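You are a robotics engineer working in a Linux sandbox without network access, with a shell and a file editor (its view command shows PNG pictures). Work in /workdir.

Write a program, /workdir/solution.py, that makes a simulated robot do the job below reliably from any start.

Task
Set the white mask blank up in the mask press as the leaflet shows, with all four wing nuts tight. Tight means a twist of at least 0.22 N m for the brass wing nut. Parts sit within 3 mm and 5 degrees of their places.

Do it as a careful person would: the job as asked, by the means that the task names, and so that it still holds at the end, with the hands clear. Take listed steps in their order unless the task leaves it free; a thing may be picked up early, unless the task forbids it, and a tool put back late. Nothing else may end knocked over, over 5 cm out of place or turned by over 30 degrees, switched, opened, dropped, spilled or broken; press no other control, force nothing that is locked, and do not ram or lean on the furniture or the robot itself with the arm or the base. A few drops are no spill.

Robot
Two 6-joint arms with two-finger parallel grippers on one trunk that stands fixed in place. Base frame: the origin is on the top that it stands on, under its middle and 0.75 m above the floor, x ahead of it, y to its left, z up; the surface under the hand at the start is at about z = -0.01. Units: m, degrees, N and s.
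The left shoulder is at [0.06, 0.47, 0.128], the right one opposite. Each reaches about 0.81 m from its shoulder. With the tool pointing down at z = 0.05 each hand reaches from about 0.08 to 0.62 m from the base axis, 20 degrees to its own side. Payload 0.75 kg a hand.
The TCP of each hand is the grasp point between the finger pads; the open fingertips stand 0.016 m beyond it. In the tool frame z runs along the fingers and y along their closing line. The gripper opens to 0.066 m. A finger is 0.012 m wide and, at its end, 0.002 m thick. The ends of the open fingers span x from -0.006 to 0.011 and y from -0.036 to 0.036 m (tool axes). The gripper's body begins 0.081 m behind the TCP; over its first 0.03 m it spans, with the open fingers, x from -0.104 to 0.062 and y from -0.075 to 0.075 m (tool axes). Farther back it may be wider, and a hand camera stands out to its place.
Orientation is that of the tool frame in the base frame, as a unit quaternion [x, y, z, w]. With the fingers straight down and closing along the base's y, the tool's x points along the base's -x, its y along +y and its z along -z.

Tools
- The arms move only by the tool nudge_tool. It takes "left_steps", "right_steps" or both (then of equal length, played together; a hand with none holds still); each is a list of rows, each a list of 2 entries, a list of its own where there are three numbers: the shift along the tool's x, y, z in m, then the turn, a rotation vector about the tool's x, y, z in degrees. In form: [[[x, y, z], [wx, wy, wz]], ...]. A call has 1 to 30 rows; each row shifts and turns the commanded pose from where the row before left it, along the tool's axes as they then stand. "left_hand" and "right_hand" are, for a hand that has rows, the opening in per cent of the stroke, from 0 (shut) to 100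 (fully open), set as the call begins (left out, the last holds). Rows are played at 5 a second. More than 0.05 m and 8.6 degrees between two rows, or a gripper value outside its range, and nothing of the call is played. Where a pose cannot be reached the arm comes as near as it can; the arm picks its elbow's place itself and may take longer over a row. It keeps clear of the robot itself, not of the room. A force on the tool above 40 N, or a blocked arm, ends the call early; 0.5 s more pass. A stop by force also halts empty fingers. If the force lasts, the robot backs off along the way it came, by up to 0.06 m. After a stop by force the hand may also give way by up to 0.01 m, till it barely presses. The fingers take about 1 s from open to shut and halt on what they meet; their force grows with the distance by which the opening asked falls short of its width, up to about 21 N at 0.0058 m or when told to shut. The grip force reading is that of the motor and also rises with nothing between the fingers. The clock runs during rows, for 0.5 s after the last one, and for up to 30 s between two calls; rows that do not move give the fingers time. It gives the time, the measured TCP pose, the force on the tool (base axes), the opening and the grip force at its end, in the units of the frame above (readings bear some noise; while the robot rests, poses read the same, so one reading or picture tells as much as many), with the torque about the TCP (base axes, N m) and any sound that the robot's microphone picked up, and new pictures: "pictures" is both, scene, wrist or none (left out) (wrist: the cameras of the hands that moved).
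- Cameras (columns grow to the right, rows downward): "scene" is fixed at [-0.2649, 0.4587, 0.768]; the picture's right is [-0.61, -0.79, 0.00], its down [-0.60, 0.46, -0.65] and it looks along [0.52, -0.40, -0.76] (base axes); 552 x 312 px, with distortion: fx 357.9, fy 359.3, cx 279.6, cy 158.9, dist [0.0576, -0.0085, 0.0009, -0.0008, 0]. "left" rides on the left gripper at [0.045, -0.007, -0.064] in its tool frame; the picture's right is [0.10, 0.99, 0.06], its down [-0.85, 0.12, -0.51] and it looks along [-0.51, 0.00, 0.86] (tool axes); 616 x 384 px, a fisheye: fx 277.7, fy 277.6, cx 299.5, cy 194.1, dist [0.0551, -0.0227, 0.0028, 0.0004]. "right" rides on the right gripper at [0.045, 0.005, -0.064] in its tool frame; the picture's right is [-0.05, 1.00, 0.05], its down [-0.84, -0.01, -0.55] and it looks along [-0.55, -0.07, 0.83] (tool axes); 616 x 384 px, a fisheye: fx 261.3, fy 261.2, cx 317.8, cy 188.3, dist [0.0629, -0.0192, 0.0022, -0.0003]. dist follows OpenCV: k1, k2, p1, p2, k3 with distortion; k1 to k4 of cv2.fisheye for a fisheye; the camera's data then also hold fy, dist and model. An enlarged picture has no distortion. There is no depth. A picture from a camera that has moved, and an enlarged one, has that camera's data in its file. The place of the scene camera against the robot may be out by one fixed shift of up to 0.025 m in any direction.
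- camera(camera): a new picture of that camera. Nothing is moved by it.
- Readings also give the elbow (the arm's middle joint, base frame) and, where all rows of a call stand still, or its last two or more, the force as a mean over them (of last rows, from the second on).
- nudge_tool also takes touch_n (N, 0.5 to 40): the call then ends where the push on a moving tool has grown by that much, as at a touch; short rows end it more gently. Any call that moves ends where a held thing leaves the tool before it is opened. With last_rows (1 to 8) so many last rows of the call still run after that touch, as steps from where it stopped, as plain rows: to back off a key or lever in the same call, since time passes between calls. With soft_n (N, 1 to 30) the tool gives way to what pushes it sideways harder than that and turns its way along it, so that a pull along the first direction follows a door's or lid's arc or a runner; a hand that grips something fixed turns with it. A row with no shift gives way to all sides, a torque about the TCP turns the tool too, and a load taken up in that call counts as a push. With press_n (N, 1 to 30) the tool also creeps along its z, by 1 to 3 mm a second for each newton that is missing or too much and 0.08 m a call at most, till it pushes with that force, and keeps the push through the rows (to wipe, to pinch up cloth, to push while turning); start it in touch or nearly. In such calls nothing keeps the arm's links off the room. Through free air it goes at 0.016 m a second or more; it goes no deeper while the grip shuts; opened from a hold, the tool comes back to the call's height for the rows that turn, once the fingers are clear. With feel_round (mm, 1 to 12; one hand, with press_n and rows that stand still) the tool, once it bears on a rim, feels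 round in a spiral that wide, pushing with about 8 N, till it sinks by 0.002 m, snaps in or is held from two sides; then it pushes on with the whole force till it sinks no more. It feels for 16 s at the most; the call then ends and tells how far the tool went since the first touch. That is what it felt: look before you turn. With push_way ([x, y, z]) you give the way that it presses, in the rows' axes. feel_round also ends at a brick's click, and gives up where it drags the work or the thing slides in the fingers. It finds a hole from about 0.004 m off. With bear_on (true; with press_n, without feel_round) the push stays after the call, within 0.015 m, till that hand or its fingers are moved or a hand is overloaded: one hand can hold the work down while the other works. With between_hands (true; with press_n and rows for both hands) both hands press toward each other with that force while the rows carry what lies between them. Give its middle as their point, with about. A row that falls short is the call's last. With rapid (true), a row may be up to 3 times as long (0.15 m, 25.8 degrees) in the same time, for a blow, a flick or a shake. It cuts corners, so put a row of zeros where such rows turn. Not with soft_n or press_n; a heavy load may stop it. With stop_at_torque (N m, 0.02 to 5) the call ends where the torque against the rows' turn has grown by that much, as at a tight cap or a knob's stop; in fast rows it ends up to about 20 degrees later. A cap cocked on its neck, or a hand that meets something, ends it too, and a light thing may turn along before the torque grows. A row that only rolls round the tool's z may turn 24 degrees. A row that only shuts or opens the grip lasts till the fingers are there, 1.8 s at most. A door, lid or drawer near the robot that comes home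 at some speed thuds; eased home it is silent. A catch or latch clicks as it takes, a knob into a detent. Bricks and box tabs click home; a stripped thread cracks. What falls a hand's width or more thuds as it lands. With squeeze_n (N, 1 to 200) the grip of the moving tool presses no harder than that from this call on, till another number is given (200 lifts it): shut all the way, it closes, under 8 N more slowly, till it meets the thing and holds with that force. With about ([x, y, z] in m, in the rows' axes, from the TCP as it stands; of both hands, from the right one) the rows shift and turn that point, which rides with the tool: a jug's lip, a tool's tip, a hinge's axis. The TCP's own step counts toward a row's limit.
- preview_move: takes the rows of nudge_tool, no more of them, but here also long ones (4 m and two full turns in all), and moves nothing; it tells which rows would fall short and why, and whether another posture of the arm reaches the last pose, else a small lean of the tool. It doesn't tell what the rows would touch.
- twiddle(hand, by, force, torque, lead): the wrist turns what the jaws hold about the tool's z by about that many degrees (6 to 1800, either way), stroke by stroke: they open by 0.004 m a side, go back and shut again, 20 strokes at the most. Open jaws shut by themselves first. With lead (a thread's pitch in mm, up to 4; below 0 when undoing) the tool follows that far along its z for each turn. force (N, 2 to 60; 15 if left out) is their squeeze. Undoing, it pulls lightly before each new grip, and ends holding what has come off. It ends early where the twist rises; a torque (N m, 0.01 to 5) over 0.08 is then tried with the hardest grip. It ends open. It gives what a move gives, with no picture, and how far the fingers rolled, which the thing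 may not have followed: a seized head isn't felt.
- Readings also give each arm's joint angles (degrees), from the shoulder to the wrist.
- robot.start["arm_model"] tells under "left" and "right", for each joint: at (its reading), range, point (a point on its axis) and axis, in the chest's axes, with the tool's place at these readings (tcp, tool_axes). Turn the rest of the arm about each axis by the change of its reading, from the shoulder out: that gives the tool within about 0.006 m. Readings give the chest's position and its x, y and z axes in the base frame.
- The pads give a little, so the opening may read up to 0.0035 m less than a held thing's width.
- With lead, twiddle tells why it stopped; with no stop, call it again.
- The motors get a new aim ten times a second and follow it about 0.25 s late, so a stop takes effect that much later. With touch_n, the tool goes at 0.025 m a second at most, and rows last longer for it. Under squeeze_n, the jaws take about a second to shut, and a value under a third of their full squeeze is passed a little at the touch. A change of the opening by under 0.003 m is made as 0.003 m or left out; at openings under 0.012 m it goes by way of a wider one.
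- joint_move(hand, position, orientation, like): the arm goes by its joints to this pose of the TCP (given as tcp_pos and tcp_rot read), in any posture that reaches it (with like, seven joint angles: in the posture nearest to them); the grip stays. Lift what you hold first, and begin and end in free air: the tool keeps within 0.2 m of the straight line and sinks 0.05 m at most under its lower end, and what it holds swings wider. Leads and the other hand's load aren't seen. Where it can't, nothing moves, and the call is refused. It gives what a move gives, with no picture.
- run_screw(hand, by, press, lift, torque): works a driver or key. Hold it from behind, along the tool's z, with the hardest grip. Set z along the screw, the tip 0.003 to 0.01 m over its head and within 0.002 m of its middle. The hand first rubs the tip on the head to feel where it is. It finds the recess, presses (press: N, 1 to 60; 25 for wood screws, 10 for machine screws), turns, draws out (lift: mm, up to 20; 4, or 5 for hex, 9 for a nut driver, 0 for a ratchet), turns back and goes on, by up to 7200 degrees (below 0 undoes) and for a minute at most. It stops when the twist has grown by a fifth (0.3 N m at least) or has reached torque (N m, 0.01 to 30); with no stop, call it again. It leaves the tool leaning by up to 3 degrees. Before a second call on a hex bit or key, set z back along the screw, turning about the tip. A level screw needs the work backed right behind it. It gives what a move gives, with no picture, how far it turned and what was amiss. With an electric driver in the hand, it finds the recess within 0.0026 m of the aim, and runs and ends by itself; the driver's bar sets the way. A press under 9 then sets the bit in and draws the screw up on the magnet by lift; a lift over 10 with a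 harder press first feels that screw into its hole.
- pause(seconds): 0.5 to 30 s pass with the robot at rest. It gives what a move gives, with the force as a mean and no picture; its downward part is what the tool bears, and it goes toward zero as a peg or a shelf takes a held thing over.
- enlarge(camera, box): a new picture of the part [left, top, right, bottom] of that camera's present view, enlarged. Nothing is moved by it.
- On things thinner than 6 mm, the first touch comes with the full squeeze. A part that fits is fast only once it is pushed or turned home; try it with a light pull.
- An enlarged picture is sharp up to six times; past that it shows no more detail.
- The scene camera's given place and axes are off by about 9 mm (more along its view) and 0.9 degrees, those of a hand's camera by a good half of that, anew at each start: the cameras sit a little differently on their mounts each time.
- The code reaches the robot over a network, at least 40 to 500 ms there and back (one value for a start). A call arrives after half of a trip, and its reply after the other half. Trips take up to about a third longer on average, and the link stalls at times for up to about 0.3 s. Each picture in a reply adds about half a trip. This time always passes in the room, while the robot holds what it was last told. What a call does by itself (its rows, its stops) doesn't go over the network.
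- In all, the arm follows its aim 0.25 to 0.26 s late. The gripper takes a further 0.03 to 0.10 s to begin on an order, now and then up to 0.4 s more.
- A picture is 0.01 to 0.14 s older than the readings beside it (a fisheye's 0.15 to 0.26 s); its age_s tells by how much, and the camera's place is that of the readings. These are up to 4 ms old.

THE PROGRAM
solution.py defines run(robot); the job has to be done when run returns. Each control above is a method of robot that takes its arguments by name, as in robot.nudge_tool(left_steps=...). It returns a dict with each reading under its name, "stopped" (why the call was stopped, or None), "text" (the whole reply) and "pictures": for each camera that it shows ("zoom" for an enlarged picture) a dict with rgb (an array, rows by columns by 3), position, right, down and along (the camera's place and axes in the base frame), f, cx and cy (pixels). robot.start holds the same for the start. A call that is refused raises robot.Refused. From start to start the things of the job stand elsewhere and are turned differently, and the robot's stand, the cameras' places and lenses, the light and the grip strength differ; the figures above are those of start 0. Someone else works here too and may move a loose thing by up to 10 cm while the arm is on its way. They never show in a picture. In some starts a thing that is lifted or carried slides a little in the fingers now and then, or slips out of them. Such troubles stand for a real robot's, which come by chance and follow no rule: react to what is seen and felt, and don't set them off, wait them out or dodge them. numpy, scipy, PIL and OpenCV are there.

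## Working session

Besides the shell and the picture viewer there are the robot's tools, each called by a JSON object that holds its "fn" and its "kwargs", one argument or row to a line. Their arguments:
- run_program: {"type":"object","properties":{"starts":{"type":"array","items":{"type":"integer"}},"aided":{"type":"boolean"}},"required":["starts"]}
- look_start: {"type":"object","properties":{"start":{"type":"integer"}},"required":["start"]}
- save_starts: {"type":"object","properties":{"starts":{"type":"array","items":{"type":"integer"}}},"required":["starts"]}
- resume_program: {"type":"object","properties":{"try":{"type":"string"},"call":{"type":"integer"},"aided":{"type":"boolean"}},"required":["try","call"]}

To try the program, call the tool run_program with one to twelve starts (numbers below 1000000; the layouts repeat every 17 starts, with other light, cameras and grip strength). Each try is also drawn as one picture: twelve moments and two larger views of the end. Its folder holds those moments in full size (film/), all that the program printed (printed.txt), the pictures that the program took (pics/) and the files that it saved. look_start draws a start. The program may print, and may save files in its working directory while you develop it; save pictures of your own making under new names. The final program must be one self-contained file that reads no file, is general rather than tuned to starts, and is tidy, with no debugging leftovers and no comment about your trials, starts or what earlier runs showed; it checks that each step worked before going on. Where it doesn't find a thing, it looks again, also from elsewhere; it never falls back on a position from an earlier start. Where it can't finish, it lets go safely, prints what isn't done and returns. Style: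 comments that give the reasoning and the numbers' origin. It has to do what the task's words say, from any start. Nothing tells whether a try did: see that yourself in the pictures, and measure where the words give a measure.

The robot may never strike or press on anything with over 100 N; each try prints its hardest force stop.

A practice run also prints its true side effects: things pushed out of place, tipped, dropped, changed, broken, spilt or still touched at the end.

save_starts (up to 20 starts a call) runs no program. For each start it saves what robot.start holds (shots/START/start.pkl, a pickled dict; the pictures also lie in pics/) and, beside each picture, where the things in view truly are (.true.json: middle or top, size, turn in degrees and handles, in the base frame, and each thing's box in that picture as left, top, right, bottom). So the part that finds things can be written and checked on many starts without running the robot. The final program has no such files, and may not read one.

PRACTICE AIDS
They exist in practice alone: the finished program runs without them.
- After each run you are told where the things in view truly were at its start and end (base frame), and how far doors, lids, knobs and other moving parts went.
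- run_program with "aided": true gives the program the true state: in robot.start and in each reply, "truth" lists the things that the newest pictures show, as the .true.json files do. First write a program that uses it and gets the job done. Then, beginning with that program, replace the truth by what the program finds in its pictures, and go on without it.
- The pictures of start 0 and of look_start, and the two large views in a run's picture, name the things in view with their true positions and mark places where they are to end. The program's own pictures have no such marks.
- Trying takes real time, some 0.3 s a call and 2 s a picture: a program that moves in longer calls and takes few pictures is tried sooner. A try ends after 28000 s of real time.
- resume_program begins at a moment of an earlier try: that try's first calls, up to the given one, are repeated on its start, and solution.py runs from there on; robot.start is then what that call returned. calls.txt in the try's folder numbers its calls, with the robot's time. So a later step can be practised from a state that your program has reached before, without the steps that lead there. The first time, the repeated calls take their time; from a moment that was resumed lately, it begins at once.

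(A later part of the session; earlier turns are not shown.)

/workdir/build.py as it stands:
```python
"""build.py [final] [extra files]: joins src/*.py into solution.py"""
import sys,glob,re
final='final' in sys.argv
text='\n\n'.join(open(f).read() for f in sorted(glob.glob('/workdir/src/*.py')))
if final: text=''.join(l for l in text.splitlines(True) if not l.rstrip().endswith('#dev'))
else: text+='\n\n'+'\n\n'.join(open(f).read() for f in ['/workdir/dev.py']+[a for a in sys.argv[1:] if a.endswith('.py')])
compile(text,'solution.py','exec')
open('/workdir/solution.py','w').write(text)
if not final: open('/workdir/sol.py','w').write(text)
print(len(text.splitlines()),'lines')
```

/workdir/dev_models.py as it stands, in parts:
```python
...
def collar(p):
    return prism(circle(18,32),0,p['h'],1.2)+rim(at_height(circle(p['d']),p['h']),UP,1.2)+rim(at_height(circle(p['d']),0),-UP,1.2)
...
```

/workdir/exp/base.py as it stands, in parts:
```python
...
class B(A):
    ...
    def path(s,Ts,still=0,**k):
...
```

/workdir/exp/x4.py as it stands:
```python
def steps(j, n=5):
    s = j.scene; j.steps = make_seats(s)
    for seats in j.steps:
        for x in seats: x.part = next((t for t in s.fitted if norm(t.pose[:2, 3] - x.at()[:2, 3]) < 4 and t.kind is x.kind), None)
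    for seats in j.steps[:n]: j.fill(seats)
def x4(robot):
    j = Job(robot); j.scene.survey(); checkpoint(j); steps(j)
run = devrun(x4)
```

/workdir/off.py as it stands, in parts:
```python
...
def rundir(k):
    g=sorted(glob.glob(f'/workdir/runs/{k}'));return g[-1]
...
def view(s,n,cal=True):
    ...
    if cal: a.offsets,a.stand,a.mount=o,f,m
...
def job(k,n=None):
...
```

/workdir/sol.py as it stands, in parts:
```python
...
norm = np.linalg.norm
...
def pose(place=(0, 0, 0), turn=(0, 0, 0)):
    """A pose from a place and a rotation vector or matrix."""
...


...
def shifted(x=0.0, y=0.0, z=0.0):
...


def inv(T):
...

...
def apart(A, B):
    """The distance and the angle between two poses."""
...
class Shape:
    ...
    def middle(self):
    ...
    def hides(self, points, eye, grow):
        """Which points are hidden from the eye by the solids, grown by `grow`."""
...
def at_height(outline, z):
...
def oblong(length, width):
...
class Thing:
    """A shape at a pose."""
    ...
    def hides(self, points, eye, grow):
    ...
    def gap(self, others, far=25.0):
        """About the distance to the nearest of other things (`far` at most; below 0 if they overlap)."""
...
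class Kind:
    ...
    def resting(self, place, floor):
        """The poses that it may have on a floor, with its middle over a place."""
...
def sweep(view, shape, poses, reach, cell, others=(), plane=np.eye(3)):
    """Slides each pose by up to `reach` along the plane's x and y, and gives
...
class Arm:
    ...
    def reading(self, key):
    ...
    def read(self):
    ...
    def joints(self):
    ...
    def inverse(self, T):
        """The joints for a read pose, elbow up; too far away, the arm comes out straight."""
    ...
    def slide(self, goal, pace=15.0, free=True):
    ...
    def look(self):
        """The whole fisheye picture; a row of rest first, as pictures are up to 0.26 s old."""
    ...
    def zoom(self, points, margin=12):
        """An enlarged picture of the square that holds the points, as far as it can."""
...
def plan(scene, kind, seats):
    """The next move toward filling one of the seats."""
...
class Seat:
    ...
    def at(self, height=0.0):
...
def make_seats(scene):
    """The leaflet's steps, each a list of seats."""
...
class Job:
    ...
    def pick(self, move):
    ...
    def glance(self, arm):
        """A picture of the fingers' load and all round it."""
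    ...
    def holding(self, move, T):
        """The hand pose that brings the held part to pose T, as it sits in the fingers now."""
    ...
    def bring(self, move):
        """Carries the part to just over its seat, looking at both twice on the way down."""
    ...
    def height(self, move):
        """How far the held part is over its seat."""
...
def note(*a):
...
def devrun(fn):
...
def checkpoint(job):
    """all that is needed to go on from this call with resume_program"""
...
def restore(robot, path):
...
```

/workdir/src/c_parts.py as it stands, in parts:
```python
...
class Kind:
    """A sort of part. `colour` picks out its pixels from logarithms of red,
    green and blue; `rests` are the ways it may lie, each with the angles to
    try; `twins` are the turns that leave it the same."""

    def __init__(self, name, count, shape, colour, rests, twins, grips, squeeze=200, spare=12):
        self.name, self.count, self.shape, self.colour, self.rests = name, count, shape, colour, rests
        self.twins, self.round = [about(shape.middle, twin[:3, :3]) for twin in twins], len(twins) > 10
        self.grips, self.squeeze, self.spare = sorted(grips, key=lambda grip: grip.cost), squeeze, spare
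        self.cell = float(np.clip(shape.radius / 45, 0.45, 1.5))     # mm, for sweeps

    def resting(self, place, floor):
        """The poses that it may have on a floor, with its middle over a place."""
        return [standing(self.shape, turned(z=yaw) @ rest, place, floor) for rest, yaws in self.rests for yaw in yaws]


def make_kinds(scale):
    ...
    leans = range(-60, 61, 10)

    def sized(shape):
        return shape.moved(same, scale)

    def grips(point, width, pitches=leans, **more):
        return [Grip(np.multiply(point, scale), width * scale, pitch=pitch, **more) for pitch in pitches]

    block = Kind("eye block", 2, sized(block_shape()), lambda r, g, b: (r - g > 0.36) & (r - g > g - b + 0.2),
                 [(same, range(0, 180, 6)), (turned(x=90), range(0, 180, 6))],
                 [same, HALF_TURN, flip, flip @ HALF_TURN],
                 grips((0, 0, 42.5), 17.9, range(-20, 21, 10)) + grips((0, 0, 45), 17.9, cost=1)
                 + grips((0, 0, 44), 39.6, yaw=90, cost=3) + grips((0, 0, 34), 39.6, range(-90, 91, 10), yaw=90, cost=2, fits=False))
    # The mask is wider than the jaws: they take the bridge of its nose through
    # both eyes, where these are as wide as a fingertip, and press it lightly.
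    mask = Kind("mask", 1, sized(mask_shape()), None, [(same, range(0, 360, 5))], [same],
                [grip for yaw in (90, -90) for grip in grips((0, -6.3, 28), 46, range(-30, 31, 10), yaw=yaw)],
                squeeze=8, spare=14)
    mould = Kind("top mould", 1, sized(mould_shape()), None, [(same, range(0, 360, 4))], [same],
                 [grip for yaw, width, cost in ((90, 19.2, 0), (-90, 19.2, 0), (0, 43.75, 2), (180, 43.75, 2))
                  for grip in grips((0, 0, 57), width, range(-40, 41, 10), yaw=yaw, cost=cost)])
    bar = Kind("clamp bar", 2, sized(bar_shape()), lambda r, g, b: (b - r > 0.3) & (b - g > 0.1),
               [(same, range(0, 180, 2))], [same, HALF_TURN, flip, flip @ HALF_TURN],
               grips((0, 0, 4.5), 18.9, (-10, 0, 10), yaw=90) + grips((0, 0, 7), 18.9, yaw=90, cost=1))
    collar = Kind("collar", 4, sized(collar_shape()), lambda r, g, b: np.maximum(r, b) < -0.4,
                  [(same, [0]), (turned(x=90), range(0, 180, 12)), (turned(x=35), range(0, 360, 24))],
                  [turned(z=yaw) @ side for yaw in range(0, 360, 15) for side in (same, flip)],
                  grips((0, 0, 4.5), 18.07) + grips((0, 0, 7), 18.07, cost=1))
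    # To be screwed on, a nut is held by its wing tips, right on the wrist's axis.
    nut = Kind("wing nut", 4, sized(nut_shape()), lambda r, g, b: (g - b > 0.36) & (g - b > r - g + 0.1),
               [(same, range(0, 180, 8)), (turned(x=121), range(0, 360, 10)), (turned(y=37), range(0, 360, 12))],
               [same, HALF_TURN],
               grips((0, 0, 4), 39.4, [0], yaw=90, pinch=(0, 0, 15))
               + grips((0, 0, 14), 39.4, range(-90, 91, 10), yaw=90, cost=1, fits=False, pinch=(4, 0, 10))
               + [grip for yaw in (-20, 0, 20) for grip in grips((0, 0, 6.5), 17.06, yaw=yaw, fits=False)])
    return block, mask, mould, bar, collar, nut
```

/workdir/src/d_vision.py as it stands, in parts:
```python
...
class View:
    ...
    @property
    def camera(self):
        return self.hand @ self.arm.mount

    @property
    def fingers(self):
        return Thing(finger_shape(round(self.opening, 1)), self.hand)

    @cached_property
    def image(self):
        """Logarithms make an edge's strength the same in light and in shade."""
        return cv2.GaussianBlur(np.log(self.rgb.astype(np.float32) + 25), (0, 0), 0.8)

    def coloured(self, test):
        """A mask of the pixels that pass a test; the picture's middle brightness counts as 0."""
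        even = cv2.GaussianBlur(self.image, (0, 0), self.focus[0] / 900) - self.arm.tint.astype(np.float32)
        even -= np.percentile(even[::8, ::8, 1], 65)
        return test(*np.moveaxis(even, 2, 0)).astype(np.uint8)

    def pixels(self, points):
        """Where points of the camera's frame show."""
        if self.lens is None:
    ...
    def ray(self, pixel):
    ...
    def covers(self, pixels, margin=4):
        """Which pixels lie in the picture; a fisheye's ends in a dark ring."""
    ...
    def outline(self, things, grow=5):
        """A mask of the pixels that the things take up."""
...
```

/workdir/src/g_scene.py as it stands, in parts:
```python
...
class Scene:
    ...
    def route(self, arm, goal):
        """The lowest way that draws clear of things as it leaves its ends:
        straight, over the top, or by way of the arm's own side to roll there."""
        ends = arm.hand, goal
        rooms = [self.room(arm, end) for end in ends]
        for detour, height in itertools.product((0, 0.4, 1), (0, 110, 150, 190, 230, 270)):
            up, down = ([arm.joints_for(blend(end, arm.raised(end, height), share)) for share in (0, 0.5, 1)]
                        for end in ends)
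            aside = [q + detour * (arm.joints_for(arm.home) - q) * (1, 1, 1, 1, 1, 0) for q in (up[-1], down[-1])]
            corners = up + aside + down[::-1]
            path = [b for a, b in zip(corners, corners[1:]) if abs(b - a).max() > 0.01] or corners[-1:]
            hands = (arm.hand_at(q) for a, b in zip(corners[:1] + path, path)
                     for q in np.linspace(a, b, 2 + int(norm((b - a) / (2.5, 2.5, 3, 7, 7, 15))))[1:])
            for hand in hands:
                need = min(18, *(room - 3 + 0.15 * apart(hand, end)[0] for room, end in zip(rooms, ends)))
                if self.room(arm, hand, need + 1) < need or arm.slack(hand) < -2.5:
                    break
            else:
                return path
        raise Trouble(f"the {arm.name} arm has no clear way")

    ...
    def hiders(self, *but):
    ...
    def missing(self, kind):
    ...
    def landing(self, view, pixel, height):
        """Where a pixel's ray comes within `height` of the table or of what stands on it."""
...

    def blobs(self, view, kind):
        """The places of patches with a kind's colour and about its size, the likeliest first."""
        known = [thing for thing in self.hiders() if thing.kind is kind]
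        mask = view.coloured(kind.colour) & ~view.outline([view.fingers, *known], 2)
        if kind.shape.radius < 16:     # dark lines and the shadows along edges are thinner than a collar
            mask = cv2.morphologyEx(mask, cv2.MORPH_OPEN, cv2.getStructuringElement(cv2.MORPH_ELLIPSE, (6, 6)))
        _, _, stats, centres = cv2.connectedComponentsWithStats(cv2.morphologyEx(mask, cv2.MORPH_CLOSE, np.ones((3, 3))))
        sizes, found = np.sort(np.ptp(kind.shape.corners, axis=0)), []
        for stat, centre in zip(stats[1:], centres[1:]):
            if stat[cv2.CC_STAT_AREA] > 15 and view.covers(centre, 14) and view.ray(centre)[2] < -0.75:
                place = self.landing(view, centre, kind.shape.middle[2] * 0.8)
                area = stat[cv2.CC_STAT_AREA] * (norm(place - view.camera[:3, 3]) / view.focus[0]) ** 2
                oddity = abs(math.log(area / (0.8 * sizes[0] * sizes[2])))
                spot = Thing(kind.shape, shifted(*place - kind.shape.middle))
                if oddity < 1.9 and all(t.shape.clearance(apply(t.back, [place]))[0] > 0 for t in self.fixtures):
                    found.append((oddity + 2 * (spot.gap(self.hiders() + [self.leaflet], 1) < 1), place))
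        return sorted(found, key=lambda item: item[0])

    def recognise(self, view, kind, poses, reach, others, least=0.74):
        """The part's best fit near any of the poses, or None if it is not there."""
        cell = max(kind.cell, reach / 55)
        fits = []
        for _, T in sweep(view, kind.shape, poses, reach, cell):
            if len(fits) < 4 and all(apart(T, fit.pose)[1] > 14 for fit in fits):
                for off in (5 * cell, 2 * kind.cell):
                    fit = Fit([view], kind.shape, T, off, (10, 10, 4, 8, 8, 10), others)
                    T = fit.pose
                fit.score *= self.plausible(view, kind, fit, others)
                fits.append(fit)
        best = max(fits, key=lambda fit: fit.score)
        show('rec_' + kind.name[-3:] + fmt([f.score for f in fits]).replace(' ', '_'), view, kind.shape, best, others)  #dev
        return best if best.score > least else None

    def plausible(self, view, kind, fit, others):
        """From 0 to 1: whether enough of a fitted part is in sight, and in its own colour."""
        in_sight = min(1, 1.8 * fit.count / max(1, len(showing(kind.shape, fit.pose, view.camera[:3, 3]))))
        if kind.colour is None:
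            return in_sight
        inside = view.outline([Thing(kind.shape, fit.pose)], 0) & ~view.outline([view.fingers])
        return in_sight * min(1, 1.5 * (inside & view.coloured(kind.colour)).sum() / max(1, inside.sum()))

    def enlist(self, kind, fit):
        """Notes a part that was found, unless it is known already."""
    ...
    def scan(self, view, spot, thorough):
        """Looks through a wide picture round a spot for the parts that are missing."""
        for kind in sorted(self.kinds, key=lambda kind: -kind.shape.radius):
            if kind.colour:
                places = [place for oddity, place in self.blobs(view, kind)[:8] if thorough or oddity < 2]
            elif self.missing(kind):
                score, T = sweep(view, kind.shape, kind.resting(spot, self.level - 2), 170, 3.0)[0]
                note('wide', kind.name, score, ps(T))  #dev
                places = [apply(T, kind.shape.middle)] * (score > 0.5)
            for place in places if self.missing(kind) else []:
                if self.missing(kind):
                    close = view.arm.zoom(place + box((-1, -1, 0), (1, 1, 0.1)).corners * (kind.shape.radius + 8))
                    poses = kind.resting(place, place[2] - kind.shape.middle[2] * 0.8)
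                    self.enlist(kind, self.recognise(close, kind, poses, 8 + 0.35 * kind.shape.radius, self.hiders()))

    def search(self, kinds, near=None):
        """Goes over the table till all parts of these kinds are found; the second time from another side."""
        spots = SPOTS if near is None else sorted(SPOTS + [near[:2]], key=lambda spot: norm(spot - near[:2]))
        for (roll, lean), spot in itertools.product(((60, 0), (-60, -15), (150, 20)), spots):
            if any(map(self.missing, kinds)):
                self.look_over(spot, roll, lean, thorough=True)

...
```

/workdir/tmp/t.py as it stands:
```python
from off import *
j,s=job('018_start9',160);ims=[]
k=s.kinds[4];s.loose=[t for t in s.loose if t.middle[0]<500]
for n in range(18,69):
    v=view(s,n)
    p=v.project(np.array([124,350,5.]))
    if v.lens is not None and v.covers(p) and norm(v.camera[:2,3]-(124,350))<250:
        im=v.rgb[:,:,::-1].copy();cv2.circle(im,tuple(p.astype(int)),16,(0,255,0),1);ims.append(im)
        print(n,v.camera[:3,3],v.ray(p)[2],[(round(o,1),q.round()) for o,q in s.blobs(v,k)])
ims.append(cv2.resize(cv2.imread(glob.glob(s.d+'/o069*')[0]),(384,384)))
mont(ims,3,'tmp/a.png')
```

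View /workdir/tmp/a.png

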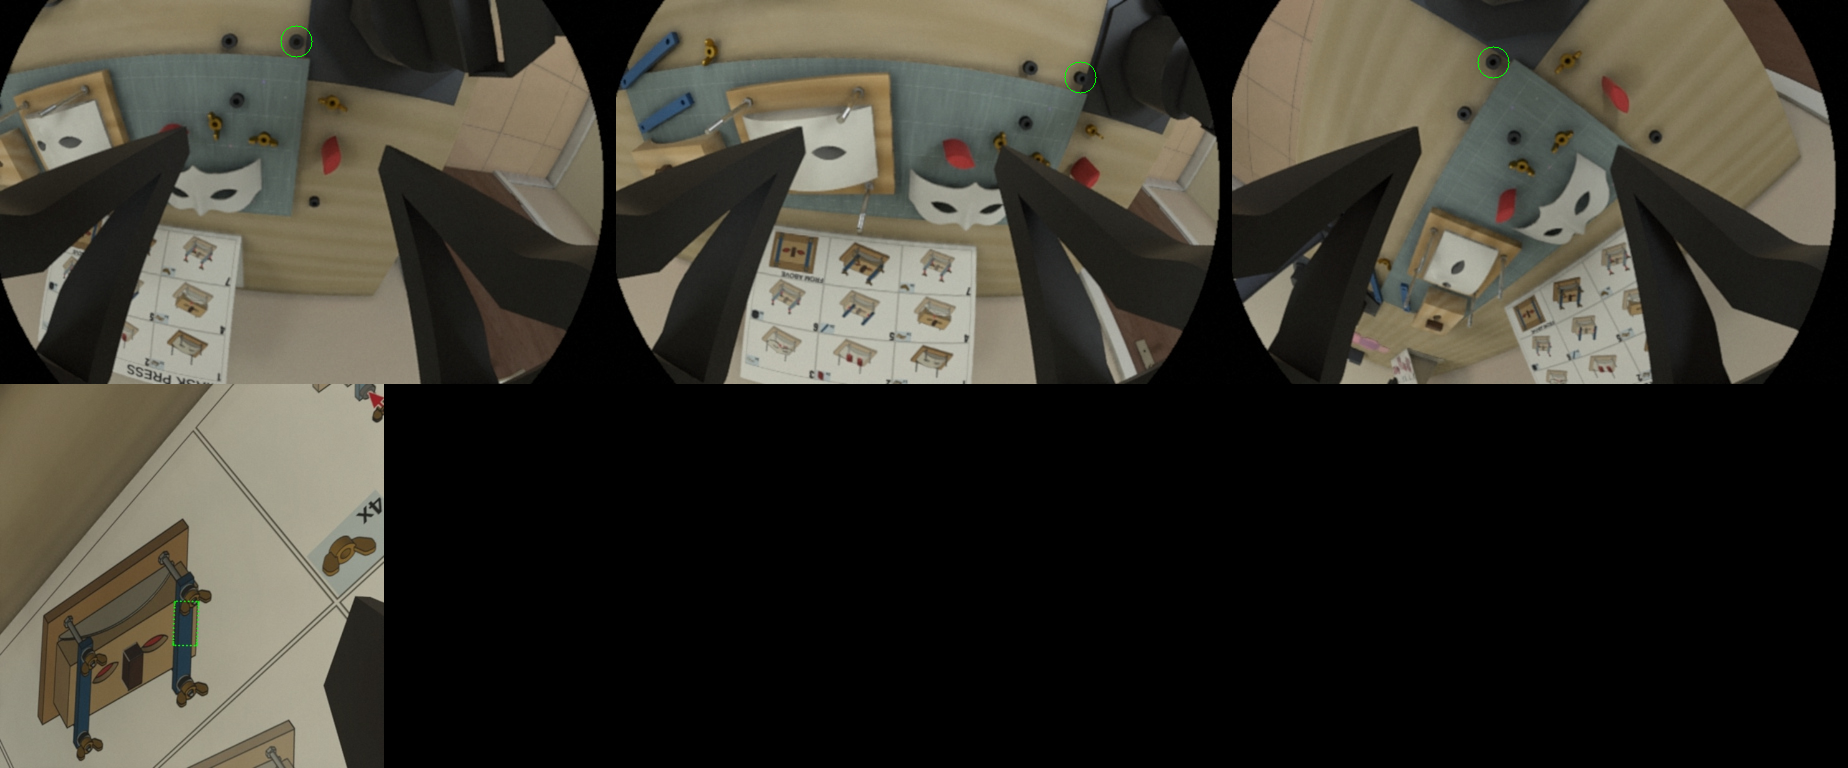

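```bash
cd /workdir && python3 - <<'E'
p='src/c_parts.py';s=open(p).read()
s=s.replace("lambda r, g, b: (r - g > 0.36) & (r - g > g - b + 0.2)","lambda r, g, b: r - g - np.maximum(0.36, g - b + 0.2)")
s=s.replace("lambda r, g, b: (b - r > 0.3) & (b - g > 0.1)","lambda r, g, b: b - np.maximum(r + 0.3, g + 0.1)")
s=s.replace("lambda r, g, b: np.maximum(r, b) < -0.4","lambda r, g, b: -0.4 - np.maximum(r, b)")
s=s.replace("lambda r, g, b: (g - b > 0.36) & (g - b > r - g + 0.1)","lambda r, g, b: g - b - np.maximum(0.36, r - g + 0.1)")
s=s.replace('''`colour` picks out its pixels from logarithms of red,
    green and blue;''','''`colour` is above 0 for its pixels, given logarithms of
    red, green and blue;''')
open(p,'w').write(s)
p='src/d_vision.py';s=open(p).read()
s=s.replace('''    def coloured(self, test):
        """A mask of the pixels that pass a test; the picture's middle brightness counts as 0."""
        even = cv2.GaussianBlur(self.image, (0, 0), self.focus[0] / 900) - self.arm.tint.astype(np.float32)
        even -= np.percentile(even[::8, ::8, 1], 65)
        return test(*np.moveaxis(even, 2, 0)).astype(np.uint8)
''','''    @cached_property
    def channels(self):
        """Red, green and blue without the camera's tint; the picture's middle brightness counts as 0."""
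        even = cv2.GaussianBlur(self.image, (0, 0), self.focus[0] / 900) - self.arm.tint.astype(np.float32)
        return np.moveaxis(even - np.percentile(even[::8, ::8, 1], 65), 2, 0)
''')
open(p,'w').write(s)
p='src/g_scene.py';s=open(p).read()
a=s.index("    def blobs(");b=s.index("    def recognise(")
s=s[:a]+'''    def blobs(self, view, kind):
        """The places of patches with a kind's colour and about its size, the likeliest
        first. Stricter bounds on the colour part a thing from shadows round it."""
        eye, sizes = view.camera[:3, 3], np.sort(np.ptp(kind.shape.corners, axis=0))
        known = view.outline([view.fingers, *(thing for thing in self.hiders() if thing.kind is kind)], 2)
        # Dark lines and the shadows along edges are thinner than a collar.
        thinnest = cv2.getStructuringElement(cv2.MORPH_ELLIPSE, (6, 6) if kind.round else (1, 1))
        found = []
        for bound in (0, 0.12, 0.24, 0.36, 0.48):
            mask = cv2.morphologyEx((kind.colour(*view.channels) > bound) & ~known, cv2.MORPH_CLOSE, np.ones((3, 3)))
            _, _, stats, centres = cv2.connectedComponentsWithStats(cv2.morphologyEx(mask, cv2.MORPH_OPEN, thinnest))
            for (*_, width, height, area), centre in zip(stats[1:], centres[1:]):
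                if area > 15 and view.covers(centre, 14) and view.ray(centre)[2] < -0.75:
                    place = self.landing(view, centre, kind.shape.middle[2] * 0.8)
                    pixel = norm(place - eye) / view.focus[0]
                    oddity = (abs(math.log(area * pixel ** 2 / (0.8 * sizes[0] * sizes[2])))
                              + max(0, max(width, height) * pixel / kind.shape.radius - 2.4))
                    covered = any(t.hides(place[None], eye, -1) for t in (self.leaflet, *self.fixtures))
                    if oddity < 1.9 and not covered:
                        crowded = Thing(kind.shape, shifted(*place - kind.shape.middle)).gap(self.hiders(), 1) < 1
                        found.append((oddity + 2 * crowded, place))
        found.sort(key=lambda item: item[0])
        return [(oddity, place) for k, (oddity, place) in enumerate(found)
                if all(norm(place - better) > 0.3 * kind.shape.radius + 6 for _, better in found[:k])]

'''+s[b:]
s=s.replace("(inside & view.coloured(kind.colour)).sum()","(inside & (kind.colour(*view.channels) > 0)).sum()")
s=s.replace("need = min(18, *(room - 3 + 0.15 * apart(hand, end)[0] for room, end in zip(rooms, ends)))","need = min(18, *(room - 3 + 0.15 * norm((hand - end)[:2, 3]) for room, end in zip(rooms, ends)))")
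open(p,'w').write(s)
E
python3 build.py exp/x4.py
cat > exp/blobs.py <<'E'
from off import *
NAMES=('block','blank','mould','bar','collar','nut')
for r in sys.argv[1:]:
    d=rundir(r);n0=min(int(os.path.basename(f)[2:-4]) for f in glob.glob(d+'/cp*.pkl'))
    j,s=job(r,n0);s.fitted=[];s.loose=[t for t in s.loose if t.kind.colour is None]
    vs=[v for v in (view(s,n) for n in range(18,int(glob.glob(d+'/o*near*') and min(os.path.basename(f)[1:4] for f in glob.glob(d+'/o*near*'))))) if v.lens is not None]
    T={}
    for v in vs:
        for t in v.truth: T[t['name'],tuple(t['centre'])]=t
    for k,nm in zip(s.kinds,NAMES):
        if k.colour:
            C=[np.array(t['centre'])*1e3 for t in T.values() if nm in t['name']];hit=[[] for c in C];false=[]
            for v in vs:
                for o,p in s.blobs(v,k):
                    D=[norm((p-c)[:2]) for c in C]
                    (hit[np.argmin(D)] if min(D)<14 else false).append(round(float(o),1))
            print(r,nm,hit,'false<2:',sorted(f for f in false if f<2),len(false))
E
./py exp/blobs.py 018_start9 018_start5 014_start12
```

```text
1793 lines
018_start9 block [[0.2, 1.0, 0.3], [0.0, 0.0]] false<2: [] 0
018_start9 bar [[0.9, 0.7], [0.7, 0.7]] false<2: [] 0
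018_start9 collar [[0.5, 0.2, 0.4, 0.5], [0.2, 0.3, 0.5, 0.4], [0.3, 0.0], [0.2, 0.1, 0.5, 0.2]] false<2: [0.0, 0.0, 0.0, 0.1, 0.1, 0.1, 0.2, 0.2, 0.3, 0.3, 0.3, 0.3, 0.3, 0.4, 0.4, 0.4, 0.4, 0.4, 0.4, 0.5, 0.6, 0.6, 0.6, 0.7, 0.7, 0.7, 0.8, 0.8, 0.8, 0.9, 0.9, 1.1, 1.1, 1.1, 1.1, 1.1, 1.1, 1.2, 1.2, 1.3, 1.4, 1.5, 1.5, 1.5, 1.7] 71
018_start9 nut [[0.6, 1.3, 0.4, 0.5, 0.6], [0.5, 0.4, 0.6], [0.4, 0.4], [0.1, 0.2, 0.8]] false<2: [] 0
018_start5 block [[0.0, 0.1], [0.3]] false<2: [] 0
018_start5 bar [[0.7, 0.6], [0.7, 0.6]] false<2: [] 0
018_start5 collar [[0.4, 0.3, 0.2], [0.3, 0.3], [0.5], [0.2]] false<2: [0.2, 0.2, 0.2, 0.3, 0.4, 0.4, 0.5, 0.5, 0.5, 0.6, 0.6, 0.6, 0.6, 0.6, 0.6, 0.7, 0.7, 0.7, 0.7, 0.8, 0.8, 0.8, 0.9, 1.0, 1.0, 1.0, 1.0, 1.0, 1.0, 1.0, 1.0, 1.2, 1.3, 1.9] 58
018_start5 nut [[0.5, 0.2, 0.3, 0.6], [0.6, 0.3, 0.5], [0.7, 0.8, 0.1], [0.3, 0.8]] false<2: [] 0
014_start12 block [[0.2, 0.1], [0.3, 0.1, 0.0]] false<2: [] 0
014_start12 bar [[0.7], [0.8, 0.8]] false<2: [0.3] 2
014_start12 collar [[0.2, 0.4], [0.0], [0.4, 0.1, 0.5], [0.3, 0.5]] false<2: [0.1, 0.2, 0.2, 0.2, 0.2, 0.3, 0.3, 0.5, 0.5, 0.6, 0.7, 0.8, 0.8, 0.9, 1.1, 1.2, 1.2, 1.2, 1.3, 1.6] 45
014_start12 nut [[0.3, 0.1], [0.2, 0.3], [0.1, 0.2], [0.4]] false<2: [] 0
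```

```bash
cd /workdir && sed -e 's/append(round(float(o),1))/append(round(float(sweep(v,k.shape,k.resting(p,p[2]-4),6,0.9)[0][0]),2))/' -e 's/if k.colour:/if k.round:/' -e "s/sorted(f for f in false if f<2)/sorted(false)[::-1][:25]/" exp/blobs.py > tmp/t.py; time ./py tmp/t.py 018_start9 018_start5 014_start12
```

```text
018_start9 collar [[0.85, 0.8, 0.79, 0.79], [0.82, 0.81, 0.82, 0.81], [0.85, 0.79], [0.89, 0.8, 0.9, 0.83]] false<2: [0.71, 0.7, 0.67, 0.66, 0.65, 0.65, 0.65, 0.65, 0.64, 0.63, 0.63, 0.62, 0.62, 0.62, 0.61, 0.61, 0.6, 0.59, 0.59, 0.58, 0.58, 0.58, 0.57, 0.57, 0.56] 71
018_start5 collar [[0.84, 0.85, 0.86], [0.7, 0.83], [0.83], [0.86]] false<2: [0.8, 0.78, 0.73, 0.68, 0.67, 0.66, 0.66, 0.66, 0.65, 0.64, 0.64, 0.64, 0.64, 0.63, 0.62, 0.61, 0.59, 0.59, 0.59, 0.57, 0.56, 0.56, 0.52, 0.51, 0.49] 58
014_start12 collar [[0.62, 0.52], [0.85], [0.87, 0.84, 0.86], [0.85, 0.88]] false<2: [0.76, 0.69, 0.67, 0.67, 0.65, 0.64, 0.64, 0.62, 0.61, 0.6, 0.6, 0.6, 0.59, 0.58, 0.57, 0.56, 0.55, 0.54, 0.54, 0.53, 0.52, 0.52, 0.51, 0.51, 0.49] 45
real	0m4.325s
user	0m4.164s
sys	0m0.102s
```

```bash
cd /workdir && python3 - <<'E'
p='src/g_scene.py';s=open(p).read()
s=s.replace('''        """The places of patches with a kind's colour and about its size, the likeliest
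        first. Stricter bounds on the colour part a thing from shadows round it."""''','''        """The places of patches with a kind's colour and about its size.
        Stricter bounds on the colour part a thing from shadows round it."""''')
s=s.replace('''                    covered = any(t.hides(place[None], eye, -1) for t in (self.leaflet, *self.fixtures))
                    if oddity < 1.9 and not covered:
                        crowded = Thing(kind.shape, shifted(*place - kind.shape.middle)).gap(self.hiders(), 1) < 1
                        found.append((oddity + 2 * crowded, place))
        found.sort(key=lambda item: item[0])
        return [(oddity, place) for k, (oddity, place) in enumerate(found)
                if all(norm(place - better) > 0.3 * kind.shape.radius + 6 for _, better in found[:k])]
''','''                    if oddity < 1.9 and not any(t.hides(place[None], eye, -1) for t in (self.leaflet, *self.fixtures)):
                        found.append((oddity, place))
        places = [place for _, place in sorted(found, key=lambda item: item[0])]
        return [place for k, place in enumerate(places)
                if all(norm(place - better) > 0.3 * kind.shape.radius + 6 for better in places[:k])]
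''')
a=s.index("        for kind in sorted(self.kinds, key=lambda kind: -kind.shape.radius):");b=s.index("    def search(")
s=s[:a]+'''        for kind in sorted(filter(self.missing, self.kinds), key=lambda kind: -kind.shape.radius):
            shape, reach = kind.shape, 8 + 0.35 * kind.shape.radius
            if kind.colour:
                hints = [sweep(view, shape, kind.resting(place, place[2] - 0.8 * shape.middle[2]), reach, 2 * kind.cell)[0]
                         for place in self.blobs(view, kind)]
            else:                      # white and wood tell nothing here
                hints = sweep(view, shape, kind.resting(spot, self.level - 2), 170, 3.0)[:1]
            note('hints', kind.name, [h[0] for h in hints])  #dev
            for score, T in sorted(hints, key=lambda hint: -hint[0])[:6]:
                if self.missing(kind) and score > (0.7 if kind.round and not thorough else 0.5):
                    hint = Thing(shape, T)
                    close = view.arm.zoom(hint.middle + at_height(oblong(2, 2), 0) * (shape.radius + 8))
                    self.enlist(kind, self.recognise(close, kind, kind.resting(hint.middle, hint.low[2]), reach, self.hiders()))

'''+s[b:]
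open(p,'w').write(s)
E
python3 build.py exp/x4.py
```

```text
1792 lines
```

{"fn": "run_program", "kwargs": {
  "starts": [9,12],
  "aided": true
}}

```text
start 9: the program ran to its end; ended at 548 s after 474 calls; force stops 0; side effects: none; picture: runs/019_start9/film.png
truly, at the start (base frame, m): mask press middle [0.253, 0.0, 0.062], turned -84.0 degrees; red eye block middle [0.245, 0.196, 0.033], turned -100.0 degrees; red eye block middle [0.257, 0.411, 0.024], turned 161.0 degrees; white mask blank middle [0.326, 0.23, 0.03], turned 93.0 degrees; wooden top mould middle [0.306, -0.254, 0.042], turned -84.0 degrees; blue clamp bar middle [0.216, -0.28, 0.013], turned -162.0 degrees; blue clamp bar middle [0.126, -0.29, 0.011], turned -159.0 degrees; black collar middle [0.126, 0.273, 0.004], turned 96.0 degrees; black collar middle [0.198, 0.285, 0.013], turned -54.0 degrees; black collar middle [0.122, 0.351, 0.004], turned 130.0 degrees; black collar middle [0.358, 0.405, 0.004], turned 126.0 degrees; brass wing nut middle [0.231, 0.256, 0.018], turned -168.0 degrees; brass wing nut middle [0.249, 0.321, 0.018], turned 86.0 degrees; brass wing nut middle [0.192, 0.404, 0.009], turned -102.0 degrees; brass wing nut middle [0.126, -0.15, 0.009], turned 160.0 degrees; press leaflet middle [0.549, 0.071, 0.132], turned -91.0 degrees
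truly, at the end (base frame, m): mask press middle [0.253, 0.0, 0.062], turned -84.0 degrees; red eye block middle [0.246, 0.036, 0.052], turned -93.0 degrees; red eye block middle [0.254, -0.037, 0.052], turned 107.0 degrees; white mask blank middle [0.257, 0.0, 0.054], turned -84.0 degrees; wooden top mould middle [0.254, 0.0, 0.069], turned -84.0 degrees; blue clamp bar middle [0.262, -0.074, 0.089], turned -84.0 degrees; blue clamp bar middle [0.246, 0.075, 0.089], turned -84.0 degrees; black collar middle [0.195, -0.083, 0.099], turned 11.0 degrees; black collar middle [0.312, 0.082, 0.099], turned 74.0 degrees; black collar middle [0.329, -0.067, 0.099], turned 42.0 degrees; black collar middle [0.178, 0.068, 0.099], turned 178.0 degrees; brass wing nut middle [0.231, 0.256, 0.018], turned -168.0 degrees; brass wing nut middle [0.249, 0.321, 0.018], turned 86.0 degrees; brass wing nut middle [0.192, 0.404, 0.009], turned -102.0 degrees; brass wing nut middle [0.126, -0.15, 0.009], turned 160.0 degrees; press project board middle [0.268, -0.003, 0.003], turned -90.0 degrees

start 12: the program ran to its end; ended at 574 s after 502 calls; force stops 0; side effects: none; picture: runs/019_start12/film.png
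truly, at the start (base frame, m): mask press middle [0.308, -0.017, 0.061], turned -97.0 degrees; red eye block middle [0.238, 0.179, 0.03], turned 57.0 degrees; red eye block middle [0.304, 0.157, 0.03], turned -20.0 degrees; white mask blank middle [0.479, 0.316, 0.022], turned -171.0 degrees; wooden top mould middle [0.362, -0.325, 0.036], turned -102.0 degrees; blue clamp bar middle [0.266, -0.265, 0.009], turned -174.0 degrees; blue clamp bar middle [0.197, -0.274, 0.009], turned 177.0 degrees; black collar middle [0.479, 0.221, 0.0], turned 172.0 degrees; black collar middle [0.209, 0.398, 0.0], turned 58.0 degrees; black collar middle [0.323, 0.372, 0.008], turned 175.0 degrees; black collar middle [0.277, 0.251, 0.008], turned -174.0 degrees; brass wing nut middle [0.287, 0.361, 0.014], turned -49.0 degrees; brass wing nut middle [0.345, 0.24, 0.014], turned 22.0 degrees; brass wing nut middle [0.199, 0.278, 0.005], turned -95.0 degrees; brass wing nut middle [0.26, -0.157, 0.014], turned 30.0 degrees; press project board middle [0.326, -0.004, -0.001], turned -93.0 degrees
truly, at the end (base frame, m): mask press middle [0.308, -0.017, 0.061], turned -97.0 degrees; red eye block middle [0.3, -0.055, 0.05], turned -86.0 degrees; white mask blank middle [0.312, -0.018, 0.052], turned -97.0 degrees; wooden top mould middle [0.308, -0.017, 0.068], turned -97.0 degrees; blue clamp bar middle [0.318, 0.062, 0.088], turned 83.0 degrees; blue clamp bar middle [0.3, -0.096, 0.089], turned -97.0 degrees; black collar middle [0.369, -0.105, 0.099], turned 109.0 degrees; black collar middle [0.229, -0.088, 0.099], turned -142.0 degrees; black collar middle [0.388, 0.053, 0.099], turned -81.0 degrees; black collar middle [0.247, 0.07, 0.099], turned 16.0 degrees; brass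 wing nut middle [0.287, 0.361, 0.014], turned -49.0 degrees; brass wing nut middle [0.345, 0.24, 0.014], turned 22.0 degrees; brass wing nut middle [0.199, 0.278, 0.005], turned -95.0 degrees; brass wing nut middle [0.26, -0.157, 0.014], turned 30.0 degrees; press project board middle [0.326, -0.004, -0.001], turned -93.0 degrees; press leaflet middle [0.607, 0.013, 0.127], turned -96.0 degrees
```

```bash
cd /workdir && cat > sum.sh <<'E'
#!/bin/bash
for d in runs/$1*; do echo $d; grep "PLAN\|SEATED\|TROUBLE\|SOUND\|END\|Error\|NUT" $d/log.txt | sed 's/ yaw.*\(seat\|RELAY\)/ \1/; s/  */ /g' | cut -c1-130 | uniq -f1 ; done
E
chmod +x sum.sh; ./sum.sh 019
```

```text
runs/019_start12
 103s c107 PLAN eye block left 1.14 from [308. 160. 31.] to [313.2 25.5 30.7] seat w 18.65 lean 0.00 0.46 0.68
 135s c141 SEATED eye block [ 1.61 2.02 1.21 1.98 -1.55 0.34]
 135s c141 PLAN eye block left 1.62 from [242. 183. 29.] to [304.4 -51.9 31. ] seat w 18.65 lean 10.00 0.54 0.97
 173s c182 SEATED eye block [-2.26 -1.8 0.92 -1.7 0.66 0.11]
 173s c182 PLAN mask left 5.66 from [483. 324. 23.] to [312.6 -13.4 54.1] seat w 47.93 lean 0.00 0.65 5.01
 259s c252 SEATED mask [-0.05 0.39 -1.07 1.95 -0.13 0.03]
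 259s c252 PLAN top mould right 1.30 from [ 368. -320. 36.] to [312.9 -13.5 34.4] seat w 20.01 lean 0.00 0.56 0.74
 298s c288 SEATED top mould [-0.12 0.57 -0.01 0.44 -0.02 0.12]
 298s c288 PLAN clamp bar right 1.33 from [ 202. -270. 10.] to [303.4 -92.3 87.5] seat w 19.69 lean 0.00 0.66 0.67
 335s c321 SEATED clamp bar [-0.52 0.61 -0.51 0.97 -0.04 -0.42]
 336s c321 PLAN clamp bar right 5.51 from [ 275. -261. 6.] to [321.9 65.7 87.7] seat w 19.69 lean 30.00 1.44 2.07
 396s c361 SEATED clamp bar [-1.24 0.97 -2.03 -0.11 0.74 0.04]
 396s c361 PLAN collar left 1.13 from [281. 256. 9.] to [250.7 73.4 100.6] seat w 18.83 lean 0.00 0.62 0.50
 437s c397 SEATED collar [ 0.14 0.08 -0.34 -1.12 -0.6 -0.02]
 437s c397 PLAN collar left 1.40 from [327. 376. 12.] to [392.9 57.4 101.1] seat w 18.83 lean 0.00 0.65 0.75
 486s c438 SEATED collar [ 0.2 0.78 1.39 -3.17 -0.73 -0.01]
 486s c438 PLAN collar left 2.22 from [211. 402. 5.] to [232.5 -84.1 100.6] seat w 18.83 lean 10.00 0.89 1.21
 525s c472 SEATED collar [-0.74 1.23 2.1 0.04 1.58 -0.19]
 525s c472 PLAN collar left 9.66 from [483. 226. 1.] to [ 374.5 -100.5 101.4] seat w 18.83 lean 30.00 6.16 1.50
 558s c502 SEATED collar [ 0.59 0.07 -1.07 -0.23 -0.6 0.39]
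 558s c502 END cpu 19.94
runs/019_start9
 103s c103 PLAN eye block left 1.09 from [247. 195. 34.] to [248.3 35.2 34.6] seat w 17.68 lean 0.00 0.51 0.58
 140s c142 SEATED eye block [-1.48 -1.27 0.34 -1.26 1.18 -0.04]
 140s c142 PLAN eye block left 1.66 from [259. 410. 25.] to [256.1 -37.9 34.6] seat w 17.68 lean 0.00 0.73 0.93
 177s c176 SEATED eye block [ 0.46 0.28 -0.51 0.19 0.04 -0.28]
 177s c176 PLAN mask left 5.35 from [332. 229. 31.] to [256.1 -0.9 56.6] seat w 45.44 lean 0.00 0.52 4.84
 221s c213 SEATED mask [ 0.33 0.26 -0.27 1.99 0.18 0.15]
 221s c213 PLAN top mould right 1.16 from [ 308. -255. 43.] to [256.3 -0.7 38.2] seat w 18.96 lean 0.00 0.49 0.67
 265s c256 SEATED top mould [ 0.32 0.19 0.08 0.15 -0.34 -0.02]
 265s c256 PLAN clamp bar right 1.36 from [ 218. -280. 14.] to [263.9 -75.7 88.8] seat w 18.67 lean 0.00 0.71 0.66
 313s c293 SEATED clamp bar [-0.66 1.3 -0.42 0.65 -0.01 0.02]
 313s c293 PLAN clamp bar right 8.36 from [ 129. -291. 10.] to [248.1 74. 88.9] seat w 18.67 lean 10.00 5.96 1.29
 362s c330 SEATED clamp bar [-0.82 0.86 -1.66 -0.59 2.28 0.27]
 363s c330 PLAN collar left 1.13 from [360. 404. 7.] to [180.6 66.3 101.4] seat w 17.85 lean 0.00 0.65 0.47
 399s c364 SEATED collar [-0.76 0.44 -1.94 0.97 0.34 -0.03]
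 400s c364 PLAN collar left 1.22 from [200. 284. 13.] to [314.6 81.1 102.1] seat w 17.85 lean 0.00 0.69 0.52
 436s c396 SEATED collar [ 0.8 -0.36 -0.99 0.91 1.48 -0.04]
 436s c396 PLAN collar left 2.11 from [128. 273. 6.] to [196.7 -83.3 102.2] seat w 17.85 lean 10.00 0.94 1.06
 490s c435 SEATED collar [ 0.67 0.1 -0.51 2.02 0.71 0.02]
 490s c435 PLAN collar left 8.88 from [124. 351. 6.] to [331.6 -68.3 101.5] seat w 17.85 lean 30.00 5.58 1.30
 537s c474 SEATED collar [ 0.14 -0.03 -0.62 -0.51 -1.25 -0.44]
 537s c474 END cpu 19.10
```

```bash
cd /workdir
cat > exp/x5.py <<'E'
def seats_of(j):
    s = j.scene; j.steps = make_seats(s)
    for seats in j.steps:
        for x in seats: x.part = next((t for t in s.fitted if norm(t.pose[:2, 3] - x.at()[:2, 3]) < 4 and t.kind is x.kind), None)
    return j.steps
def nut_truth(arm, seat):
    v = arm.look(); c = [t for t in arm.reply.get('truth', []) if 'nut' in t['name']]
    t = min(c, key=lambda t: norm(np.array(t['centre']) * 1e3 - seat.at()[:3, 3])); return t['centre'], t['yaw'], t['tilt'], t['foot_top_z']
def state(j, m, tag, truth=True):
    arm, seat = m.arm, m.target.seat
    note('NUT', tag, (inv(seat.at()) @ arm.hand @ arm.held.pose)[:3, 3], 'q6', round(arm.joints[5], 1), 'cmd', round(arm.inverse(arm.command)[5], 1), 'w', arm.opening, 'F', arm.reading('wrist_force'), 'T', arm.reading('wrist_torque'), str(nut_truth(arm, seat)) if truth else '')
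def x5(robot):
    j = restore(robot, '/workdir/runs/019_start9/cp474.pkl'); s = j.scene; seats = seats_of(j)[5]
    m = plan(s, seats[0].kind, seats); j.pick(m); j.bring(m); arm, seat = m.arm, m.target.seat
    note('entry', seat.entry); checkpoint(j); state(j, m, 'over')
    for k in range(8):
        h = seat.entry - 1.5 * k
        arm.slide(j.holding(m, seat.at(h)), 3, free=False); state(j, m, f'aim {h:.1f}')
        if j.height(m) > h + 3: break
    j.glance(arm)
    for by in (90, 360, 720):
        arm.reply = robot.twiddle(hand=arm.name, by=by, lead=1.25); note(arm.reply['text'][:500]); state(j, m, f'twiddle {by}')
run = devrun(x5)
E
python3 build.py exp/x5.py
```

```text
1807 lines
```

{"fn": "resume_program", "kwargs": {
  "try": "019_start9",
  "call": 474,
  "aided": true
}}

```text
start 9: the program ran to its end; ended at 708 s after 49 calls; force stops 0; side effects: mp nut0 is still touched; picture: runs/020_start9/film.png
truly, at the start (base frame, m): mask press middle [0.253, 0.0, 0.062], turned -84.0 degrees; red eye block middle [0.245, 0.196, 0.033], turned -100.0 degrees; red eye block middle [0.257, 0.411, 0.024], turned 161.0 degrees; white mask blank middle [0.326, 0.23, 0.03], turned 93.0 degrees; wooden top mould middle [0.306, -0.254, 0.042], turned -84.0 degrees; blue clamp bar middle [0.216, -0.28, 0.013], turned -162.0 degrees; blue clamp bar middle [0.126, -0.29, 0.011], turned -159.0 degrees; black collar middle [0.126, 0.273, 0.004], turned 96.0 degrees; black collar middle [0.198, 0.285, 0.013], turned -54.0 degrees; black collar middle [0.122, 0.351, 0.004], turned 130.0 degrees; black collar middle [0.358, 0.405, 0.004], turned 126.0 degrees; brass wing nut middle [0.231, 0.256, 0.018], turned -168.0 degrees; brass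 wing nut middle [0.249, 0.321, 0.018], turned 86.0 degrees; brass wing nut middle [0.192, 0.404, 0.009], turned -102.0 degrees; brass wing nut middle [0.126, -0.15, 0.009], turned 160.0 degrees; press leaflet middle [0.549, 0.071, 0.132], turned -91.0 degrees
truly, at the end (base frame, m): mask press middle [0.253, 0.0, 0.062], turned -84.0 degrees; red eye block middle [0.246, 0.036, 0.052], turned -93.0 degrees; red eye block middle [0.254, -0.037, 0.052], turned 106.0 degrees; wooden top mould middle [0.254, 0.0, 0.069], turned -84.0 degrees; blue clamp bar middle [0.262, -0.073, 0.089], turned -84.0 degrees; blue clamp bar middle [0.246, 0.075, 0.089], turned -84.0 degrees; black collar middle [0.195, -0.082, 0.099], turned 11.0 degrees; black collar middle [0.312, 0.082, 0.099], turned 74.0 degrees; black collar middle [0.329, -0.067, 0.099], turned 42.0 degrees; black collar middle [0.179, 0.068, 0.099], turned 91.0 degrees; brass wing nut middle [0.178, 0.068, 0.119], turned 129.0 degrees; brass wing nut middle [0.249, 0.321, 0.018], turned 86.0 degrees; brass wing nut middle [0.192, 0.404, 0.009], turned -102.0 degrees; brass wing nut middle [0.126, -0.15, 0.009], turned 160.0 degrees; press project board middle [0.268, -0.003, 0.003], turned -90.0 degrees; press leaflet middle [0.549, 0.071, 0.132], turned -91.0 degrees
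```

```bash
cd /workdir && grep -v "^left\|^right\|^chest\|^$" runs/020*/log.txt | cut -c1-260 | head -70
```

```text
 343s c475 PLAN wing nut left 1.17 from [233. 255.  20.] to [180.7  66.9 120.2] yaw -83.8 tilt 0.1 seat w 38.92 lean 0.00 0.66 0.51
 347s c479 v2 rec_nut[0.78] l score 0.78 n 174 [233.5 255.4   9.8] yaw 11.3 tilt 0.4
 347s c479   examine [ 0.6   0.11 -0.07] 0.78 [233.5 255.4   9.8] yaw 11.3 tilt 0.4
 348s c480 settle 1 [ 0.84 -0.41 -0.14]
 349s c482 v3 near l score 0.90 n 174 [233.5 255.4   9.5] yaw 11.3 tilt 0.6
 349s c482   examine [-0.01 -0.09 -0.39] 0.90 [233.5 255.4   9.4] yaw 11.2 tilt 0.5
 350s c484 settle 1 [-0.38  0.07 -0.11]
 352s c485 gripped 37.80 38.92 32.90
 354s c488 v4 held l score 0.88 n 165 [234.9 254.   51.6] yaw -169.2 tilt 1.0
 354s c488   held moved [0.02 0.11 0.6 ] [ 0.56 -0.5   0.17]
 358s c491 v5 press l score 0.84 n 177 [256.2  -0.9  11.8] yaw -83.8 tilt 0.1
 358s c491   press moved [ 0.23 -0.06 -0.22  0.02  0.06  0.02] [0.34]
 358s c491 v5 held l score 0.82 n 165 [181.1  66.9 132.4] yaw -84.2 tilt 0.2
 358s c491   held moved [ 0.04  0.04 -0.02] [-0.07  0.22 -0.09]
 359s c492 settle 1 [-0.79  0.26 -0.09]
 360s c494 v6 press l score 0.88 n 173 [256.   -0.9  11.9] yaw -83.7 tilt 0.1
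 360s c494   press moved [-0.03 -0.08  0.04 -0.01  0.03  0.04] [0.67 0.75]
 360s c494 v6 held l score 0.84 n 165 [180.1  66.8 124. ] yaw -83.7 tilt 0.1
 360s c494   held moved [-0.   -0.01 -0.03] [-0.06 -0.14 -0.14]
 362s c498 settle 4 [ 0.15  0.06 -0.25]
 362s c498 entry 12.44
 362s c498 CHECKPOINT 498
 363s c499 NUT over [-0.04  0.15 14.68] q6 76.50 cmd 76.30 w 37.80 F [ 0.7 -0.9  3.4] T [ 0.06 -0.09  0.13] ([0.178, 0.067, 0.129], -83.0, 1, [0.119, 0.14])
 366s c501 NUT aim 12.4 [-0.55  0.5  11.37] q6 76.20 cmd 76.20 w 37.80 F [ 0.7 -2.1  5.7] T [0.   0.21 0.1 ] ([0.179, 0.068, 0.126], -83.0, 1, [0.116, 0.137])
 371s c503 NUT aim 10.9 [-0.26 -0.57 10.77] q6 76.30 cmd 76.20 w 37.80 F [ 0.5 -1.9  1.7] T [ 0.12 -0.06  0.12] ([0.178, 0.067, 0.126], -83.0, 1, [0.115, 0.136])
 373s c505 NUT aim 9.4 [-0.01  0.05 10.27] q6 76.00 cmd 76.20 w 37.80 F [ 1.3 -5.1  2.3] T [0.06 0.11 0.04] ([0.178, 0.067, 0.125], -84.0, 1, [0.114, 0.135])
 378s c507 NUT aim 7.9 [-0.28 -0.32  6.17] q6 76.30 cmd 76.90 w 37.80 F [ 0.1 -0.1  2.7] T [ 0.   -0.11 -0.1 ] ([0.178, 0.068, 0.119], -83.0, 0, [0.109, 0.129])
 383s c509 NUT aim 6.4 [-0.04 -0.19  5.76] q6 76.20 cmd 76.40 w 38.20 F [ 0.   2.8 -5.3] T [-0.12  0.01 -0.11] ([0.178, 0.067, 0.121], -83.0, 0, [0.111, 0.131])
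 389s c511 NUT aim 4.9 [ 0.01 -0.16  4.96] q6 76.20 cmd 76.40 w 38.20 F [ 0.  -0.7  5.8] T [ 0.13 -0.02 -0.05] ([0.178, 0.067, 0.119], -83.0, 0, [0.109, 0.129])
 395s c513 NUT aim 3.4 [ 0.01 -0.16  4.96] q6 76.20 cmd 76.80 w 38.20 F [ 0.4 -3.3  7.7] T [0.22 0.02 0.02] ([0.178, 0.067, 0.119], -83.0, 0, [0.109, 0.129])
 401s c515 NUT aim 1.9 [ 0.11 -0.17  4.96] q6 76.20 cmd 76.80 w 38.20 F [ 0.9 -4.4 11.4] T [0.41 0.05 0.03] ([0.178, 0.067, 0.119], -83.0, 0, [0.109, 0.129])
 457s c518 time_s: 635.7
 461s c519 NUT twiddle 90 [ 1.94  1.42 -3.41] q6 14.90 cmd 76.80 w 15.80 F [-1.   5.3 -0.2] T [-0.19 -0.03 -0.02] ([0.178, 0.068, 0.119], -89.0, 0, [0.109, 0.13])
 567s c520 time_s: 673.8
 573s c521 NUT twiddle 360 [-0.78 -0.22 -3.63] q6 -175.20 cmd 76.80 w 15.80 F [ 2.6 -3.4  0.1] T [-0.06  0.11 -0.03] ([0.178, 0.068, 0.119], 127.0, 0, [0.109, 0.129])
 626s c522 time_s: 707.1
 629s c523 NUT twiddle 720 [-0.5   0.39 -2.07] q6 -175.10 cmd 76.80 w 15.10 F [ 3.1 -2.5  2.5] T [0.05 0.17 0.06] ([0.178, 0.068, 0.119], 129.0, 0, [0.109, 0.129])
 629s c523 END cpu 1.73
```

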